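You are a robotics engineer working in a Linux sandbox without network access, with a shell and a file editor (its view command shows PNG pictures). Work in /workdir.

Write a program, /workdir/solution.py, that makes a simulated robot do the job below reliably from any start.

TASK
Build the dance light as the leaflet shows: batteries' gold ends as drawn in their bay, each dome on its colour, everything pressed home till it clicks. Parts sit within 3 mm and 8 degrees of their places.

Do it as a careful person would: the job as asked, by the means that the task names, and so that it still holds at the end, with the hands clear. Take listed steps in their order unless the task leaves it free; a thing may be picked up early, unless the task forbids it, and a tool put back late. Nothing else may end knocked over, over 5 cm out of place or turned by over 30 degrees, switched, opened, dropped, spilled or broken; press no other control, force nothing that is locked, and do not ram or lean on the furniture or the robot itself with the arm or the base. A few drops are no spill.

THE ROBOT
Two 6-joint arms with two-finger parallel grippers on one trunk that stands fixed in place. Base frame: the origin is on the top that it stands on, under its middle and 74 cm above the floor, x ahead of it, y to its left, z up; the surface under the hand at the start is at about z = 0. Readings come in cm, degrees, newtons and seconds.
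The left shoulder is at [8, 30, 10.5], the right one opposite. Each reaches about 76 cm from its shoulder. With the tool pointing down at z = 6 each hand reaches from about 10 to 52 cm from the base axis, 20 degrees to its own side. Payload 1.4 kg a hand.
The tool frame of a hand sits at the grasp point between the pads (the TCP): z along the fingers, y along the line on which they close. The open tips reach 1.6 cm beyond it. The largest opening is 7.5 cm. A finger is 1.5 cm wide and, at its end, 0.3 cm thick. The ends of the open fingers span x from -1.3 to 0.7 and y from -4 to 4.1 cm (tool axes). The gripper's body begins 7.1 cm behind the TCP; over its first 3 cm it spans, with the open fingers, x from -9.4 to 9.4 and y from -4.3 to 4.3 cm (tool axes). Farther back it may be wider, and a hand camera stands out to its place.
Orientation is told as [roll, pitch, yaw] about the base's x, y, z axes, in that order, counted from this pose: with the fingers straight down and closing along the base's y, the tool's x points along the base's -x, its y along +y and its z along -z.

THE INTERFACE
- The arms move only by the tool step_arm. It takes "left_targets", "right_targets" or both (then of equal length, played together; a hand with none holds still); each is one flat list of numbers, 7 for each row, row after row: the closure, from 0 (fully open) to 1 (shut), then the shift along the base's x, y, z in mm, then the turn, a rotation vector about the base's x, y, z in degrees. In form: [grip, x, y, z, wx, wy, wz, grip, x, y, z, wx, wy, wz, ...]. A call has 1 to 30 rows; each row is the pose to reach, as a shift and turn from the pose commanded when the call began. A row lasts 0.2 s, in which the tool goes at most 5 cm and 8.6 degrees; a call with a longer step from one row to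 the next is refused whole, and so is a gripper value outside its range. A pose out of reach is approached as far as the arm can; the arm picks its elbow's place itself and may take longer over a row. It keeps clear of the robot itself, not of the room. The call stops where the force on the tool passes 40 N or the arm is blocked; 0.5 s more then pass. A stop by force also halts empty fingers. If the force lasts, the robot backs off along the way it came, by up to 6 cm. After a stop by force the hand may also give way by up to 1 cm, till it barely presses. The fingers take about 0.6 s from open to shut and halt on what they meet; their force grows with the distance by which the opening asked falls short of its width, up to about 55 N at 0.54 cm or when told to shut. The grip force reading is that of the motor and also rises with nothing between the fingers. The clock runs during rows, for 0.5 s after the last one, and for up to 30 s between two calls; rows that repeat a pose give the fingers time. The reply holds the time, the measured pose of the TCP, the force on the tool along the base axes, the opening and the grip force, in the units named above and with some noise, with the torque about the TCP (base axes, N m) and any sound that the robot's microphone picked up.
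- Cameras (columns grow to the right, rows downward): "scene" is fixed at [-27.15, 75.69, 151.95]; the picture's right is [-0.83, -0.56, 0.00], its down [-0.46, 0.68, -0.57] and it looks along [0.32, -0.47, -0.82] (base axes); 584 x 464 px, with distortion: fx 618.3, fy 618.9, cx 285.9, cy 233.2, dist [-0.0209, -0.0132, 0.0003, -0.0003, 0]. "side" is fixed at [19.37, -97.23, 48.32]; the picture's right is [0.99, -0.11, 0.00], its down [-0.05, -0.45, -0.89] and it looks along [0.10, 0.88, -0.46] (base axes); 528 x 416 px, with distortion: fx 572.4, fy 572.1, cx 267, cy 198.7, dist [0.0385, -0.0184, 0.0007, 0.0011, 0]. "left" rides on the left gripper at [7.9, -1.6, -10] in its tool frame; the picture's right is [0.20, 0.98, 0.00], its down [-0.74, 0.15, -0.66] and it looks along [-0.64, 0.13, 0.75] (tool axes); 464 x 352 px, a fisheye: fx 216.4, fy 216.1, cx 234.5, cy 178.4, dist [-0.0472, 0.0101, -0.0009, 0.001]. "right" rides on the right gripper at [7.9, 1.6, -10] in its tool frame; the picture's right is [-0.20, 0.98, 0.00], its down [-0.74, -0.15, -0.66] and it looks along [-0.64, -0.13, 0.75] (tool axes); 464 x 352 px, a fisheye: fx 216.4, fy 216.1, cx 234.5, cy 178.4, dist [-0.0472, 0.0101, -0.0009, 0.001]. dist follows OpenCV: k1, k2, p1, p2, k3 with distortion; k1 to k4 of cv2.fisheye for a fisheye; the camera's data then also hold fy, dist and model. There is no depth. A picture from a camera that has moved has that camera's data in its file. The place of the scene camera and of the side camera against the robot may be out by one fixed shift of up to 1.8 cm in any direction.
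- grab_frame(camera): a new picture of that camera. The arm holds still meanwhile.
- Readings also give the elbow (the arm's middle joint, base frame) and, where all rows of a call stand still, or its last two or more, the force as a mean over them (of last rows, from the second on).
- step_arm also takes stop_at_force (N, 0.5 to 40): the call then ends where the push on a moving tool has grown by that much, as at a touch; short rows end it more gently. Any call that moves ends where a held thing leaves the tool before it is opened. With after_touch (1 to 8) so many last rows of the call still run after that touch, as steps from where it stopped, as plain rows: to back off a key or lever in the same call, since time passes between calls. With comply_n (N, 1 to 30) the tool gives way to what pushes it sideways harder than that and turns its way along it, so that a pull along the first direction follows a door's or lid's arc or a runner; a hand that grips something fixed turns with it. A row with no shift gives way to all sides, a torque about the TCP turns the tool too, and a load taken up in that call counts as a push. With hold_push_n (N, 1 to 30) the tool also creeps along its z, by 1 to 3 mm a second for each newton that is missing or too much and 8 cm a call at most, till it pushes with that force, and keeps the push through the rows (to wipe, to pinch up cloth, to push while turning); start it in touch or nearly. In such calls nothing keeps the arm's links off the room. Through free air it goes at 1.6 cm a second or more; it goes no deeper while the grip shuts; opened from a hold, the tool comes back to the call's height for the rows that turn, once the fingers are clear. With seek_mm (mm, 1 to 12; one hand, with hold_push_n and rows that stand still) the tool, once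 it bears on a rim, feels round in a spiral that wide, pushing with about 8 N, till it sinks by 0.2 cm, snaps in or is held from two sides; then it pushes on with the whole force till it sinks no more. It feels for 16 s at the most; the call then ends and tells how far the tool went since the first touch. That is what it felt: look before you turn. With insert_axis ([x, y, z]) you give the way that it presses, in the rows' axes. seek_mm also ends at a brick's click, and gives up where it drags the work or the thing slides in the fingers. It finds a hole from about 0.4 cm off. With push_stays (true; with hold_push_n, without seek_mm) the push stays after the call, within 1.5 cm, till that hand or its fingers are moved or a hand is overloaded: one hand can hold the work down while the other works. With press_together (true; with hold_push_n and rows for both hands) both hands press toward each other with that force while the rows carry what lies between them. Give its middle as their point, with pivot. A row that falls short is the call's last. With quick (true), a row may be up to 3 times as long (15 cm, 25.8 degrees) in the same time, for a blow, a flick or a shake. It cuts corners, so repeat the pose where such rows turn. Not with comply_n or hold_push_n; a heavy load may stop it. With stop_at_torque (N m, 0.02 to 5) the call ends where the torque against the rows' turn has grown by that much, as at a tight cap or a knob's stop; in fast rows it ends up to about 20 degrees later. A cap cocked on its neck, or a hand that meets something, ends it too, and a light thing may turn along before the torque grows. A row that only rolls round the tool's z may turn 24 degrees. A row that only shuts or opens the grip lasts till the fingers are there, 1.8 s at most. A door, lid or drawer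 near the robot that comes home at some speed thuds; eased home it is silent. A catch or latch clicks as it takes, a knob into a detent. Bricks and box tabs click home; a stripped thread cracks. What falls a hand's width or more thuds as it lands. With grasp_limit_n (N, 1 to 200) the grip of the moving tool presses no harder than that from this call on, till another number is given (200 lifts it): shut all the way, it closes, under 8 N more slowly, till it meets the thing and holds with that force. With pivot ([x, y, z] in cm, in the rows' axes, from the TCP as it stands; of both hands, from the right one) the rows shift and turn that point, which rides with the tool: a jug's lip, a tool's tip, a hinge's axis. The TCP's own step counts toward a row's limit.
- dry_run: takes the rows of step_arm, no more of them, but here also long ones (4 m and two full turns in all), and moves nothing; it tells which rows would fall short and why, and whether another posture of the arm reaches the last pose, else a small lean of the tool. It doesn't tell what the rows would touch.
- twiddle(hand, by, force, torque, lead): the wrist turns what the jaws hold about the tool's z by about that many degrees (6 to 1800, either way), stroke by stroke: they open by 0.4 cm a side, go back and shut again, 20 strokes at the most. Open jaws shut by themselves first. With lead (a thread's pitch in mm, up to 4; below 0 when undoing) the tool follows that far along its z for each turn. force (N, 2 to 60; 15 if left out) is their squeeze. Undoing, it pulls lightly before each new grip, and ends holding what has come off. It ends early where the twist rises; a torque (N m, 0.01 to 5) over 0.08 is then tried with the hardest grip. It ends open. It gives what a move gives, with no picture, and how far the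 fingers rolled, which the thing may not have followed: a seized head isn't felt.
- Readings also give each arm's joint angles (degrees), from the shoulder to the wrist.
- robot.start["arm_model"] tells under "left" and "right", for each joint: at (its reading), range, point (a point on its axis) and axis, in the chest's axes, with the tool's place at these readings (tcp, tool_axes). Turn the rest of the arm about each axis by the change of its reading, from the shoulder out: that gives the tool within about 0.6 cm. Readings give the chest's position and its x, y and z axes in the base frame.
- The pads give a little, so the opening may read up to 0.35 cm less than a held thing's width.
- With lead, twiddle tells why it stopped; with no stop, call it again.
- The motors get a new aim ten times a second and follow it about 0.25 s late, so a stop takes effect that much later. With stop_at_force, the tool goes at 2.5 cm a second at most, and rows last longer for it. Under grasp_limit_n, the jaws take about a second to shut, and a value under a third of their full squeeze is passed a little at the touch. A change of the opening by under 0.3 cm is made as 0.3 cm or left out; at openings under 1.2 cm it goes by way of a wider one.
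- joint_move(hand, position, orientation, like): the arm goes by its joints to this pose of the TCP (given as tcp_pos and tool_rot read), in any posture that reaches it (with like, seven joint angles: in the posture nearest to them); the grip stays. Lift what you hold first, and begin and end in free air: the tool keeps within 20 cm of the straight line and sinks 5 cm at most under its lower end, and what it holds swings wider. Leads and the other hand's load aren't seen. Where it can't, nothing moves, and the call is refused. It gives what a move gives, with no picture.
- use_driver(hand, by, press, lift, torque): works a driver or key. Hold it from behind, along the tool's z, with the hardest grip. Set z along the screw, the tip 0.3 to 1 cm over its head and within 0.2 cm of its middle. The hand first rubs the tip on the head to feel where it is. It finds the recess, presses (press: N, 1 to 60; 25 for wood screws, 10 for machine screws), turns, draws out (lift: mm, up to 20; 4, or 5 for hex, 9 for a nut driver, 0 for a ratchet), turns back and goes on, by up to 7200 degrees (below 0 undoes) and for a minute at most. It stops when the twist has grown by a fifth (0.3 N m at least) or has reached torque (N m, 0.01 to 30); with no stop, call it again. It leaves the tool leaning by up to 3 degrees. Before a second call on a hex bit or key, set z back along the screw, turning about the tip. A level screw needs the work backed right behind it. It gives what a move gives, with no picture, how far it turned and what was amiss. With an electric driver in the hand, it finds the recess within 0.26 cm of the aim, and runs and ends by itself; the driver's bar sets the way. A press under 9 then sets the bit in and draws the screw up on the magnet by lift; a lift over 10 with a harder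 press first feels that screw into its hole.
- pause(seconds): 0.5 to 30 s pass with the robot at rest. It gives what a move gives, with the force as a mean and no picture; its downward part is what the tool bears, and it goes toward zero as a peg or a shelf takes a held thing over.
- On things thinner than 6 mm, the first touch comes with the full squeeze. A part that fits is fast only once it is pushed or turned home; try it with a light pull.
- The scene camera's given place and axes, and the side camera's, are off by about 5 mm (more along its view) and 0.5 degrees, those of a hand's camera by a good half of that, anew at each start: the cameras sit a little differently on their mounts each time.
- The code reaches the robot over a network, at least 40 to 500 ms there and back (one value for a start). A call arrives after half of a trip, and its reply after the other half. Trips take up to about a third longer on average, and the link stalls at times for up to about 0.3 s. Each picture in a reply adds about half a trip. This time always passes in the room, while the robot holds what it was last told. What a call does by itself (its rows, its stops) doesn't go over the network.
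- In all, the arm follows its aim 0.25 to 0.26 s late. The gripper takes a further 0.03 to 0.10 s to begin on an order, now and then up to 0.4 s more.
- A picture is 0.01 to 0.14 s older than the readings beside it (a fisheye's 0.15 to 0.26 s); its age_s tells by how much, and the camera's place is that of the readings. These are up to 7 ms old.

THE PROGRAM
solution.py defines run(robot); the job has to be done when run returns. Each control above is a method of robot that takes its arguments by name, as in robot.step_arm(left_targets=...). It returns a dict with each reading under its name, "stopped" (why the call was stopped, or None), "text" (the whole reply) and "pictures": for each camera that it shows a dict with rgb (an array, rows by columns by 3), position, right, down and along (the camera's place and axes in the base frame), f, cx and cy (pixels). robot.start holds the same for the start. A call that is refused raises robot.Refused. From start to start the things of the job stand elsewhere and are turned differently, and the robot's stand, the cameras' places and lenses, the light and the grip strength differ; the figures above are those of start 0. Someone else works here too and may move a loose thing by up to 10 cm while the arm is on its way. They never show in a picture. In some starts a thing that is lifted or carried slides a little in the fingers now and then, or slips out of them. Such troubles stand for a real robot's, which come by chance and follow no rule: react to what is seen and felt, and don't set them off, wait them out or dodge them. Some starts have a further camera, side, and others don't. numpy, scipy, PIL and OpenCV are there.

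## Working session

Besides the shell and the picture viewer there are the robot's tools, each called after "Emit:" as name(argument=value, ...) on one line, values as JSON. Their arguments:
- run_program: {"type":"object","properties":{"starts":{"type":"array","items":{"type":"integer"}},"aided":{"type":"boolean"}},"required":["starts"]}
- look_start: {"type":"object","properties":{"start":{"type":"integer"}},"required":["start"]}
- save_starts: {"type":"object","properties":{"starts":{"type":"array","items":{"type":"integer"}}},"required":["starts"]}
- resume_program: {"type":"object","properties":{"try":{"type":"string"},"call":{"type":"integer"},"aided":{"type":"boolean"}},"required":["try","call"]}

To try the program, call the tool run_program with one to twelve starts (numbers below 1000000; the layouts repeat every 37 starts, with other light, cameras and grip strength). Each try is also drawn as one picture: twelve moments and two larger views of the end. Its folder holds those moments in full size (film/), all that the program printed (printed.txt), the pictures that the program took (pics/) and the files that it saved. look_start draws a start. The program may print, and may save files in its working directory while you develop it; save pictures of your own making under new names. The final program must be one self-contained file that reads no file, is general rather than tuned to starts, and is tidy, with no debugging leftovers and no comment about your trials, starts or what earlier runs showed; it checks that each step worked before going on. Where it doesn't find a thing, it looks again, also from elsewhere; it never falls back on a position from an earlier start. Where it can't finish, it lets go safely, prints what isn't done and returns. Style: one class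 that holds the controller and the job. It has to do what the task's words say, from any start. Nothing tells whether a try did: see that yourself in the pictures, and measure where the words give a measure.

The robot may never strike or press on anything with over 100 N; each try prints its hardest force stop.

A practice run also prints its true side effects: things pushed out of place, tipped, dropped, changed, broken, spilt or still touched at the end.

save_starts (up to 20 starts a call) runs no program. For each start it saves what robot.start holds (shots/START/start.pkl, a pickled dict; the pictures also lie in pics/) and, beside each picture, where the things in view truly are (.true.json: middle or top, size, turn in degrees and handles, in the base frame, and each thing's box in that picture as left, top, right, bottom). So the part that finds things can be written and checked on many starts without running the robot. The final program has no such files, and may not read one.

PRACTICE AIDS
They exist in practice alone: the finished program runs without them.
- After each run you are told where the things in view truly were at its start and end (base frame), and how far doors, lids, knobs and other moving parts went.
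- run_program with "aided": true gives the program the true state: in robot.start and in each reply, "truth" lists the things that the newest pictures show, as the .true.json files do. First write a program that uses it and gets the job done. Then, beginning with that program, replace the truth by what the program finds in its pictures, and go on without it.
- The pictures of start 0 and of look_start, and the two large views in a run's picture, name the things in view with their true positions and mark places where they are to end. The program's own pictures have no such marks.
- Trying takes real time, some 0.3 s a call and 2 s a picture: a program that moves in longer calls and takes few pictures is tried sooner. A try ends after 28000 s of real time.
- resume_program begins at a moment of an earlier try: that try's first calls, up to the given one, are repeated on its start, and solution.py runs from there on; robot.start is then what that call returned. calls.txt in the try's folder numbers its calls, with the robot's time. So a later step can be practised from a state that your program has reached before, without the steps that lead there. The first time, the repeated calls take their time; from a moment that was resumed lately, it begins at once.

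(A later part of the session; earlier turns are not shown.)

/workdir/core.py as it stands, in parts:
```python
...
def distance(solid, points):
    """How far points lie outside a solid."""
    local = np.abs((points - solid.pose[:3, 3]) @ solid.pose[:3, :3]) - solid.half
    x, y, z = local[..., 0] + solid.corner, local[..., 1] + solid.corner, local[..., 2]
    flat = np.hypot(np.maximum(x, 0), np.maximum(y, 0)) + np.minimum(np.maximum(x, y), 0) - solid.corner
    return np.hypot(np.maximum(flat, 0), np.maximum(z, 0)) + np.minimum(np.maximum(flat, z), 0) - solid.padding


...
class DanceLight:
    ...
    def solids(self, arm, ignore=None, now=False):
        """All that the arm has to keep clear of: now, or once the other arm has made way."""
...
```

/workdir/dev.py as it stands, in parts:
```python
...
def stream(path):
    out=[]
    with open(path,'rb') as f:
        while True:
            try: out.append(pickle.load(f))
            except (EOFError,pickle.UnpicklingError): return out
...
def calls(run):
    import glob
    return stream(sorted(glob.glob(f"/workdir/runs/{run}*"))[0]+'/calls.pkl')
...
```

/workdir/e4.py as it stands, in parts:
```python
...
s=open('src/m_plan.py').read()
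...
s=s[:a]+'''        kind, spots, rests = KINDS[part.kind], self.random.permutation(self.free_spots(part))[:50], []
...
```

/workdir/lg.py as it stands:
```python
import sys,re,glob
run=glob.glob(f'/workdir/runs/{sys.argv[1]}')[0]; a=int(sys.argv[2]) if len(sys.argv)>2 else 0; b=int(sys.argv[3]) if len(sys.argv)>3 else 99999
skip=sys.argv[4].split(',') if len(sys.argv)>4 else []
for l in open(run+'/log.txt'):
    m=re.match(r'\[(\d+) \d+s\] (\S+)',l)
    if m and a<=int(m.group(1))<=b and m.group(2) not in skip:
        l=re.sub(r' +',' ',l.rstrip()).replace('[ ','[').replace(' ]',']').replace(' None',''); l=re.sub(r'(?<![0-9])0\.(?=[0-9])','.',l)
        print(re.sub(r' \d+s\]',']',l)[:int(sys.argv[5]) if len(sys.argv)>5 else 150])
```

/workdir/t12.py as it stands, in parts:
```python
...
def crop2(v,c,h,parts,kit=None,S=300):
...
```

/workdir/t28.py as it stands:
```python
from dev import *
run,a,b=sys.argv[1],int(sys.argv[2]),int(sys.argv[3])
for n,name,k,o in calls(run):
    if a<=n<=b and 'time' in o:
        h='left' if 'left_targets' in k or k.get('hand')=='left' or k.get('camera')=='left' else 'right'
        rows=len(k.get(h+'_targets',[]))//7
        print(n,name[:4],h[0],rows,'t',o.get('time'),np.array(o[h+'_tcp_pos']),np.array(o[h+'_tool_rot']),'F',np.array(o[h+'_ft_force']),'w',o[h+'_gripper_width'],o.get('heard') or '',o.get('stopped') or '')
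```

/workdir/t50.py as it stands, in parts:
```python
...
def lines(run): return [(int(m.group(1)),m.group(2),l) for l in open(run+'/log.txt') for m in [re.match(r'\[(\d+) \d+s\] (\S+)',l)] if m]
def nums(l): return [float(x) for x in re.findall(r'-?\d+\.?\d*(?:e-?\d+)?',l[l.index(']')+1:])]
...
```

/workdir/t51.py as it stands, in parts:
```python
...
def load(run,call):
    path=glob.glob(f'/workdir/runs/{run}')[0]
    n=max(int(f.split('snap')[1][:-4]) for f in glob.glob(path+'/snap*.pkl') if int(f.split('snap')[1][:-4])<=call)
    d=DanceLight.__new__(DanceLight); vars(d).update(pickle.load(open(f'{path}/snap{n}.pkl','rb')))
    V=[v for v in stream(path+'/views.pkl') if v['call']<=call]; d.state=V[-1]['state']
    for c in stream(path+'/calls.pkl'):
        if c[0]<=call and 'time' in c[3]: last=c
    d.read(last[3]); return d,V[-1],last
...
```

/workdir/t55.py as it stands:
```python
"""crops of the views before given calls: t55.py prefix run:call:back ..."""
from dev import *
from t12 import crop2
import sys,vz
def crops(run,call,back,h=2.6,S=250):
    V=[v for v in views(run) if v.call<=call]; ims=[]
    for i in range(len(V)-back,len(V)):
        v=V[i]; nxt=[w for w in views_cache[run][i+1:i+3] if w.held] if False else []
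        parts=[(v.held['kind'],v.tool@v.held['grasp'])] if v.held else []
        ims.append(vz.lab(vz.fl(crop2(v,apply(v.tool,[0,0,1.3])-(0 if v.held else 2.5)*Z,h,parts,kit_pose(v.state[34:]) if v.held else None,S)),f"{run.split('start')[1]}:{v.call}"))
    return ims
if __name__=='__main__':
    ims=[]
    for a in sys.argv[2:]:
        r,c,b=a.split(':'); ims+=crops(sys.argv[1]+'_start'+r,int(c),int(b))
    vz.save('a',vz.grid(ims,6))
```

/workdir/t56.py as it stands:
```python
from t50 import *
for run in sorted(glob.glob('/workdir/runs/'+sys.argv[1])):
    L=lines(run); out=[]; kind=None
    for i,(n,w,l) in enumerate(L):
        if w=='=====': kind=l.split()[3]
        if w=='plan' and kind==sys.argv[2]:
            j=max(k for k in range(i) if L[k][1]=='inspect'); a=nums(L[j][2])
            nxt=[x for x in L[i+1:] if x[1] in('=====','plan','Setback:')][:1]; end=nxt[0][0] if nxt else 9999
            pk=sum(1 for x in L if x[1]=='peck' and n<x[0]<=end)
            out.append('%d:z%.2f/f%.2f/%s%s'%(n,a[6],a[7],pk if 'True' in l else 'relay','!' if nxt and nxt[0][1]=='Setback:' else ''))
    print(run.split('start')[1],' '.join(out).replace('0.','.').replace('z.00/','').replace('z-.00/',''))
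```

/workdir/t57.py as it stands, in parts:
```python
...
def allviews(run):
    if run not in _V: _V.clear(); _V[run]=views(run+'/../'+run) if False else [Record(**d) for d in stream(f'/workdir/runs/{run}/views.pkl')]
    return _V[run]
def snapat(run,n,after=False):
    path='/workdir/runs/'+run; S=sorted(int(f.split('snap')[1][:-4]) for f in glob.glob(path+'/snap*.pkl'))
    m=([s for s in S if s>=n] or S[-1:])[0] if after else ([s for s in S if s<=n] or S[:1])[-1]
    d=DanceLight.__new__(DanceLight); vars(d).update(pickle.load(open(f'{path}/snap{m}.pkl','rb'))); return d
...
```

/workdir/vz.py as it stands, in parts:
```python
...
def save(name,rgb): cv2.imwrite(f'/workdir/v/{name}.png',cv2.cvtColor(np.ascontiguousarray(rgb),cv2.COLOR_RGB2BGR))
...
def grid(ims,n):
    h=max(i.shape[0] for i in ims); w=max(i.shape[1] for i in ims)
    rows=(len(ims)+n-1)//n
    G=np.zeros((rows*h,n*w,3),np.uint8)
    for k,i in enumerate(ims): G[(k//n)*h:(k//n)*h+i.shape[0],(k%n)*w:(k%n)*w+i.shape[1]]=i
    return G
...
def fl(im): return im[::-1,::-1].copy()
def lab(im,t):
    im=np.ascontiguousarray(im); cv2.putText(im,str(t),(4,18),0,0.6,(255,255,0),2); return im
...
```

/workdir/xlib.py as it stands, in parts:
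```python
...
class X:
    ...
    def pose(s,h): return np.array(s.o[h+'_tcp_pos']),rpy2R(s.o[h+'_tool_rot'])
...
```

View /workdir/v/a.png

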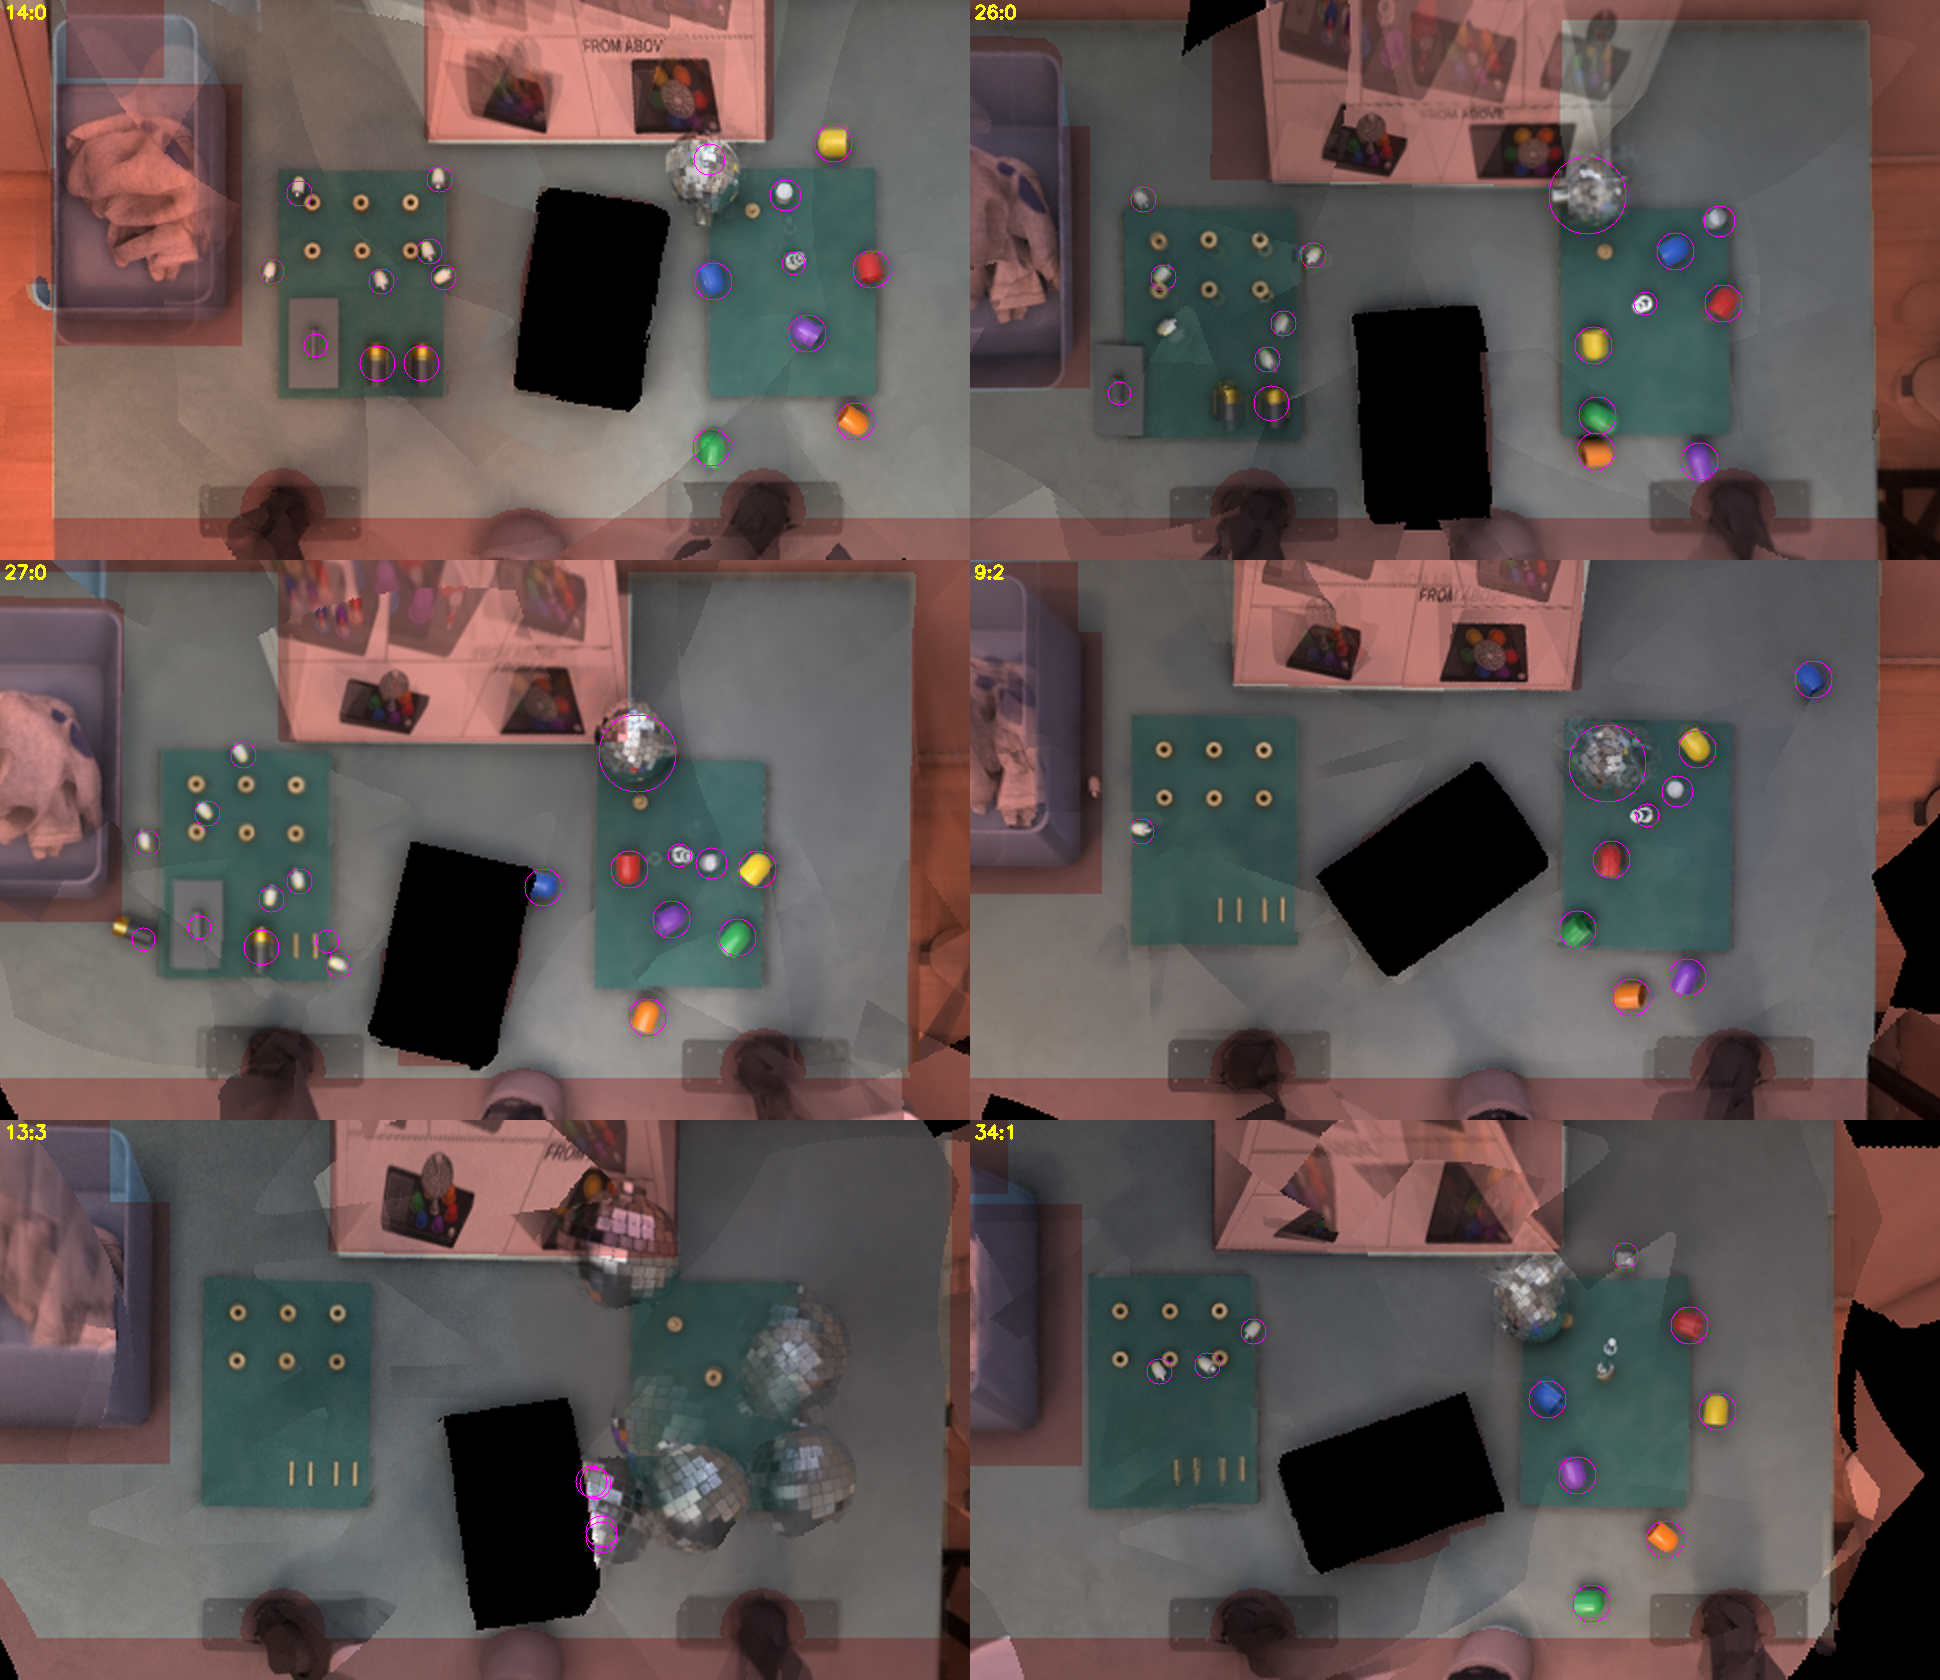

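```bash
cd /workdir
cat > t58.py <<'EOF'
from t57 import *
from t12 import crop2
ims=[]
for r,n in (('11',441),('11',573),('12',735),('14',953),('14',962),('6',717),('34',1164),('26',2263)):
    run='031_start'+r; L=lines('/workdir/runs/'+run); V=[v for v in allviews(run) if v.call<=n and not v.held]
    hd=[l for m,w,l in L if m<=n and w=='====='][-1]; pos=np.array(nums(hd)[-3:]); kind=hd.split()[3]
    ins=[l for m,w,l in L if m<=n and w=='inspect'][-1]; print(r,hd.strip()[-50:],ins.strip())
    d=snapat(run,n); 
    near=sorted([(round(float(distance(s,pos)),1),tuple(s.pose[:3,3].round(1)),tuple(s.half.round(1))) for s in d.room.solids[2:]+d.wood])[:2]; print('   ',[(a,np.array(b),np.array(c)) for a,b,c in near])
    for v in V[-3:][::2]: ims.append(vz.lab(vz.fl(crop2(v,pos,6,[],None,300)),f'{r}:{v.call}'))
vz.save('a',vz.grid(ims,4))
EOF
python3 t58.py
```

```text
11 === bulb None [8.   0.   4.65] [44.05 46.56  0.7 ] [441 882s] inspect 2 [ 0.5   0.23 -0.88] [0.73 0.68 0.  ] 0.95 0.56
    [(2.1, array([37.8, 60. ,  5.5]), array([16. , 11.3,  6.3])), (5.6, array([40.2, 41. ,  1.2]), array([1.1, 1.1, 0.4]))]
11  bulb None [-2.4   0.    4.65] [44.18 46.61  0.74] [573 1180s] inspect 2 [ 0.25  0.07 -0.29] [0.73 0.68 0.  ] 0.68 0.23
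    [(2.1, array([37.8, 60. ,  5.5]), array([16. , 11.3,  6.3])), (5.9, array([40.4, 40.9,  1.2]), array([1. , 1. , 0.4]))]
12  bulb None [ 5.4  -4.5   4.65] [41.34 24.22  1.5 ] [735 1856s] inspect 2 [0.1  0.12 0.04] [ 0.22 -0.98  0.  ] 0.88 0.42
    [(1.8, array([38.6, 23.5,  1.2]), array([1. , 1.1, 0.4])), (2.3, array([44.6, 23.5,  1.2]), array([1. , 1.1, 0.4]))]
14 === bulb None [8.   0.   4.65] [35.38 32.05  0.71] [953 2253s] inspect 2 [ 0.04 -0.14 -0.06] [ 0.96 -0.27 -0.  ] 0.84 0.51
    [(3.4, array([43. , 46.8,  5.5]), array([16. , 11.3,  6.3])), (5.4, array([38.4, 26.4,  1.2]), array([1. , 1. , 0.4]))]
14 === bulb None [5.4  4.5  4.65] [35.4  31.86  0.65] [962 2301s] inspect 2 [-0.01  0.01  0.02] [ 0.95 -0.32  0.  ] 0.95 0.66
    [(3.6, array([43. , 46.8,  5.5]), array([16. , 11.3,  6.3])), (5.2, array([38.4, 26.4,  1.2]), array([1. , 1. , 0.4]))]
6 ] ===== dome red [8. 0. 4.] [ 27.65 -20.21   2.32] [717 1542s] inspect 2 [ 0.01 -0.21  0.01] [1.   0.06 0.  ] 0.91 0.18
    [(21.2, array([63.7,  5.3,  8.8]), array([10.2, 21.5, 15.5])), (41.4, array([79.,  0., 30.]), array([10., 90., 30.]))]
34  bulb None [ 5.4  -4.5   4.65] [24.15 -2.98  0.72] [1160 3325s] inspect 2 [-0.01  0.19  0.55] [0.04 0.42 0.91] 1.04 0.26
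    [(20.6, array([44.9, -9.1,  1.2]), array([1. , 1. , 0.4])), (29.5, array([69.7, 13.2,  8.8]), array([10.2, 21.5, 15.5]))]
26 dome green [-2.4  0.   4. ] [ 32.51 -13.75   0.89] [2263 4870s] inspect 3 [ 0.06  0.22 -0.04] [-0.01 -0.    1.  ] 0.29 0.0
    [(15.4, array([63.2, 13.2,  8.8]), array([10.2, 21.5, 15.5])), (35.2, array([77.8,  0. , 30. ]), array([10., 90., 30.]))]
```

View /workdir/v/a.png

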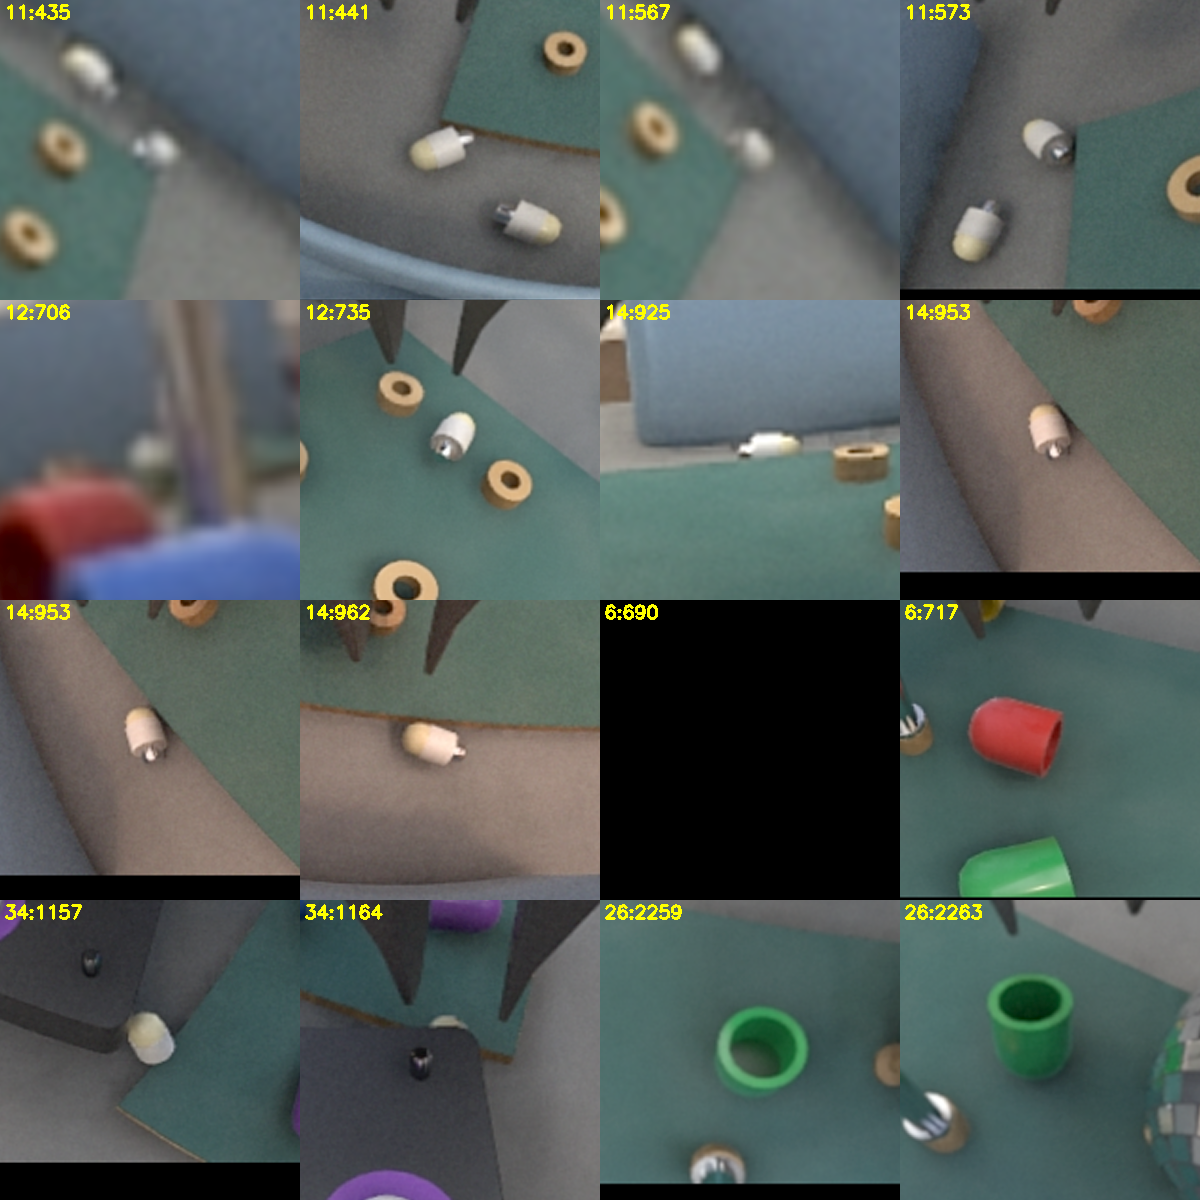

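```bash
cd /workdir && python3 lg.py 031_start13 1085 1120 kit 130; python3 t28.py 031_start13 1096 1113 | cut -c1-110; python3 lg.py 031_start10 1385 1564 kit,stock 130;  python3 - <<'EOF'
from dev import *
import glob,json
from t50 import lines
for r in sorted(glob.glob('runs/031*')):
    L=lines(r)
    for n,name,k,o in stream(r+'/calls.pkl'):
        h=o.get('heard') or ''
        if 'pop' in h or 'thud' in h or o.get('stopped'):
            print(r[14:],n,h,o.get('stopped'),'|',[l for m,w,l in L if m<=n and w=='====='][-1][8:32].strip(),'|',[l for m,w,l in L if m<n][-1].strip()[:80])
T=set()
for s in range(37):
    for f in glob.glob(f'shots/{s}/pics/*.true.json'):
        for t in json.load(open(f))['things']:
            if not any(x in t['name'] for x in('bulb','battery','base','red','orange','yellow','green','blue','purple')) and t['name'] not in T: T.add(t['name']); print(s,{k:v for k,v in t.items() if k!='box'})
EOF
```

```text
[1086] ===== ball [2.8 0. 14.55] [48.24 -26.07 4.71]
[1092] inspect 3 [.09 .14 -.23] [-.45 .19 .87] .39 .04
[1094] inspect 4 [.11 .16 -.27] [.62 .61 -.49] .3 .02
[1094] plan right [22. -42. 3.78] 4.17 7.1 [.01 .01 -1.] [-.02 0. -1.] [-24.83 -11.81 128.31 61.22 91.78 -65.47]
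[1098] hover [-.08 -.18 -.03] .22 -.0
[1104] shut 7.41 [.1 .24 2.59]
[1119] inspect 3 [-.75 -.21 .07] [-.25 -.84 -.49] -.06 -.06
[1119] Setback: the ball is not where it was seen
1096 step r 4 t 2483.1 [ 44.86 -39.1   18.02] [ 38.5  42.5 -85.2] F [-1.1  1.  -0.8] w 7.49  
1097 step r 7 t 2485.2 [ 49.53 -25.79   9.31] [  4.3  -1.5 -92.3] F [-4.4 -0.2 -1.1] w 7.49  
1099 step r 2 t 2487.0 [ 48.81 -25.36   7.54] [  3.1  -1.1 -91.9] F [ 2.8 -1.2  1.6] w 7.49  
1100 step r 4 t 2488.6 [ 48.78 -25.59   7.45] [  3.7  -0.9 -92.2] F [0.9 0.5 3.7] w 7.49  
1101 step r 1 t 2489.5 [ 48.78 -25.61   7.43] [  3.7  -0.8 -92.2] F [0.8 0.9 3.6] w 7.49  
1102 step r 1 t 2490.4 [ 48.79 -25.61   7.43] [  3.7  -0.8 -92.2] F [ 0.9 -0.3  3.4] w 7.49  
1103 step r 1 t 2491.3 [ 48.79 -25.61   7.43] [  3.7  -0.8 -92.2] F [ 0.5 -0.2  3.8] w 7.49  
1104 step r 2 t 2492.6 [ 48.77 -25.63   7.41] [  3.9  -0.5 -92.3] F [-0.3  0.1  1.3] w 7.41  
1105 step r 4 t 2494.1 [ 49.21 -25.68   8.29] [  5.   -0.9 -90.2] F [-2.3  0.1 -2.2] w 7.41  
1106 step r 2 t 2495.2 [ 49.59 -25.7    9.41] [  5.1  -1.1 -88. ] F [-3.6 -0.3 -1. ] w 7.41  
1107 step r 17 t 2499.3 [ 23.11 -42.92   8.07] [-3.7  0.6 45.8] F [ 2.3 -0.6  1.1] w 7.41  
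1108 step r 3 t 2500.6 [ 23.27 -42.82   6.76] [-4.5  0.5 45.5] F [ 0.1 -0.6  4.2] w 7.41  
1109 step r 5 t 2502.4 [ 23.21 -42.85   6.64] [-4.3  0.4 45.3] F [-1.5  1.7 14.4] w 7.41  
1110 step r 2 t 2503.7 [ 23.28 -42.98   6.68] [-4.   0.4 47.7] F [-0.6  2.8 10.2] w 7.41  
1111 step r 2 t 2504.8 [ 23.29 -42.99   6.68] [-4.   0.4 47.8] F [-0.9  2.7  9.2] w 7.41  
1112 step r 4 t 2506.3 [ 23.36 -43.15   6.8 ] [-3.5  0.4 50.2] F [-1.   0.2 -1.9] w 7.41  
1113 step r 2 t 2507.4 [ 23.84 -43.33   7.95] [-3.7  0.2 53. ] F [-1.  0. -1.] w 7.41  
[1387] ===== ball [2.8 0. 14.55] [48.5 -43.07 4.48]
[1394] inspect 3 [-.11 -.07 .03] [.61 .62 -.49] .27 .11
[1396] inspect 4 [-.12 -.09 .06] [.5 -.86 .01] .36 .04
[1396] plan right [28. 16. 4.58] 6.42 1.95 [.27 -.06 -.96] [.33 0. -.95] [80.19 46.52 64.01 63.87 107.75 -100.99]
[1400] hover [-.14 -.18 -.04] .2 -.0
[1406] shut 1.89 [.08 -.05 .89]
[1422] inspect 3 [1.23 .8 -.08] [-.87 .03 -.49] .24 .17
[1424] inspect 4 [1.21 .7 -.1] [-.85 .2 -.49] .22 .15
[1424] Setback: the ball is not where it was seen
[1465] ===== ball [2.8 0. 14.55] [29.67 17.12 4.55]
[1471] inspect 3 [.06 -.09 -.05] [-.9 -.32 .28] .44 .05
[1473] inspect 4 [.09 -.09 -.02] [-.03 .88 -.47] .42 .12
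[1473] plan left [18. 48. 4.25] 6.69 1.95 [.22 -.73 -.65] [.94 -0. -.34] [-106.89 12.37 142.1 62.88 27.96 48.56]
[1477] hover [-.14 .04 .36] .25 -.0
[1483] shut .0 [.01 .09 .81]
[1486] Setback: the fingers missed the ball
[1491] ===== ball [2.8 0. 14.55] [29.75 17.03 4.53]
[1497] inspect 3 [-.16 -.31 -.07] [-.85 .23 -.48] .36 .06
[1499] inspect 4 [.17 -.35 -.03] [-.85 -.2 -.49] .35 .03
[1507] inspect 3 [-.12 .34 0.] [-1. .02 .01] .47 .14
[1510] inspect 4 [-.29 .2 -.06] [-.96 -.01 .27] .42 .11
[1518] inspect 3 [.36 -.43 .14] [-1. 0. .02] .51 .09
[1520] inspect 4 [.35 -.37 .05] [-1. -.01 .02] .47 .08
[1520] plan left True 11.18 1.95 [.75 .01 -.66] [-.32 -.56 -.77] [47.14 11.07 89.8 64.53 51.42 110.64]
[1524] hover [-.01 -.05 .36] .45 -.0
[1528] shut 1.85 [.15 .1 .91]
[1539] held [-.02 -.21 -.06] .8 .7 1.85
[1541] spindle [-.09 -.06 -.22] .5 [-3.45 -23.63 2.48] [-.87 .5 -0.]
[1542] held [.46 .89 .07] 6.02 .64 1.85
[1547] peck [0. 0. 0.] [.08 -.03 1.08] 4.5 .0 .0
[1549] spindle [-.12 .02 -.27] .38 [-3.47 -23.55 2.42] [-.87 .5 .01]
[1550] held [-.23 -.51 .21] 3.45 .61 1.85
[1554] peck [-.08 .04 -.03] [-.11 -.02 .2] 6.2 .84 .09
[1555] press 18 [-.04 .15 -.4] [-.6 1.3 18.] False
[1556] press 25 [-.03 .22 -.93] [-.6 -.6 21.7] True
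[1564] The dance light is built.
13 455 pop None | s] ===== bulb None [0.2 | [454 946s] press 18 [ 0.04  0.06 -0.39] [-2.1 -0.5 20. ] True None
13 934 pop None | 2s] ===== dome blue [ 0. | [933 2152s] peck [0.   0.   0.06] [ 0.12 -0.32  0.58] 5.6 0.01 0.0
14 162 pop None | s] ===== battery None [- | [160 296s] press 18 [-0.02  0.02 -0.17] [-0.2  1.1 18.2] True None
26 262  stopped in row 1 (left hand): the held thing left the tool; the commanded pose is now the measured one | s] ===== battery None [- | [256 554s] hover [0.1  0.11 0.22] 0.72 -0.15
27 1015 thud None | 4s] ===== bulb None [8. | [1008 1963s] Setback: no clear way for the left arm
9 105 pop None | ] ===== battery None [-8 | [103 197s] press 18 [-0.05  0.01 -0.23] [-0.5  0.1 19.6] True None
9 185 pop None | s] ===== battery None [- | [183 365s] press 18 [-0.09  0.09 -0.17] [ 0.  -1.7 19. ] True None
9 271 pop None | s] ===== bulb None [ 5.4 | [270 524s] press 25 [-0.04  0.14 -0.45] [ 0.7  0.1 25.8] True None
9 286 pop None | s] ===== bulb None [ 5.4 | [285 551s] press 18 [ 0.01  0.1  -0.35] [ 0.4  3.2 19.3] True None
```

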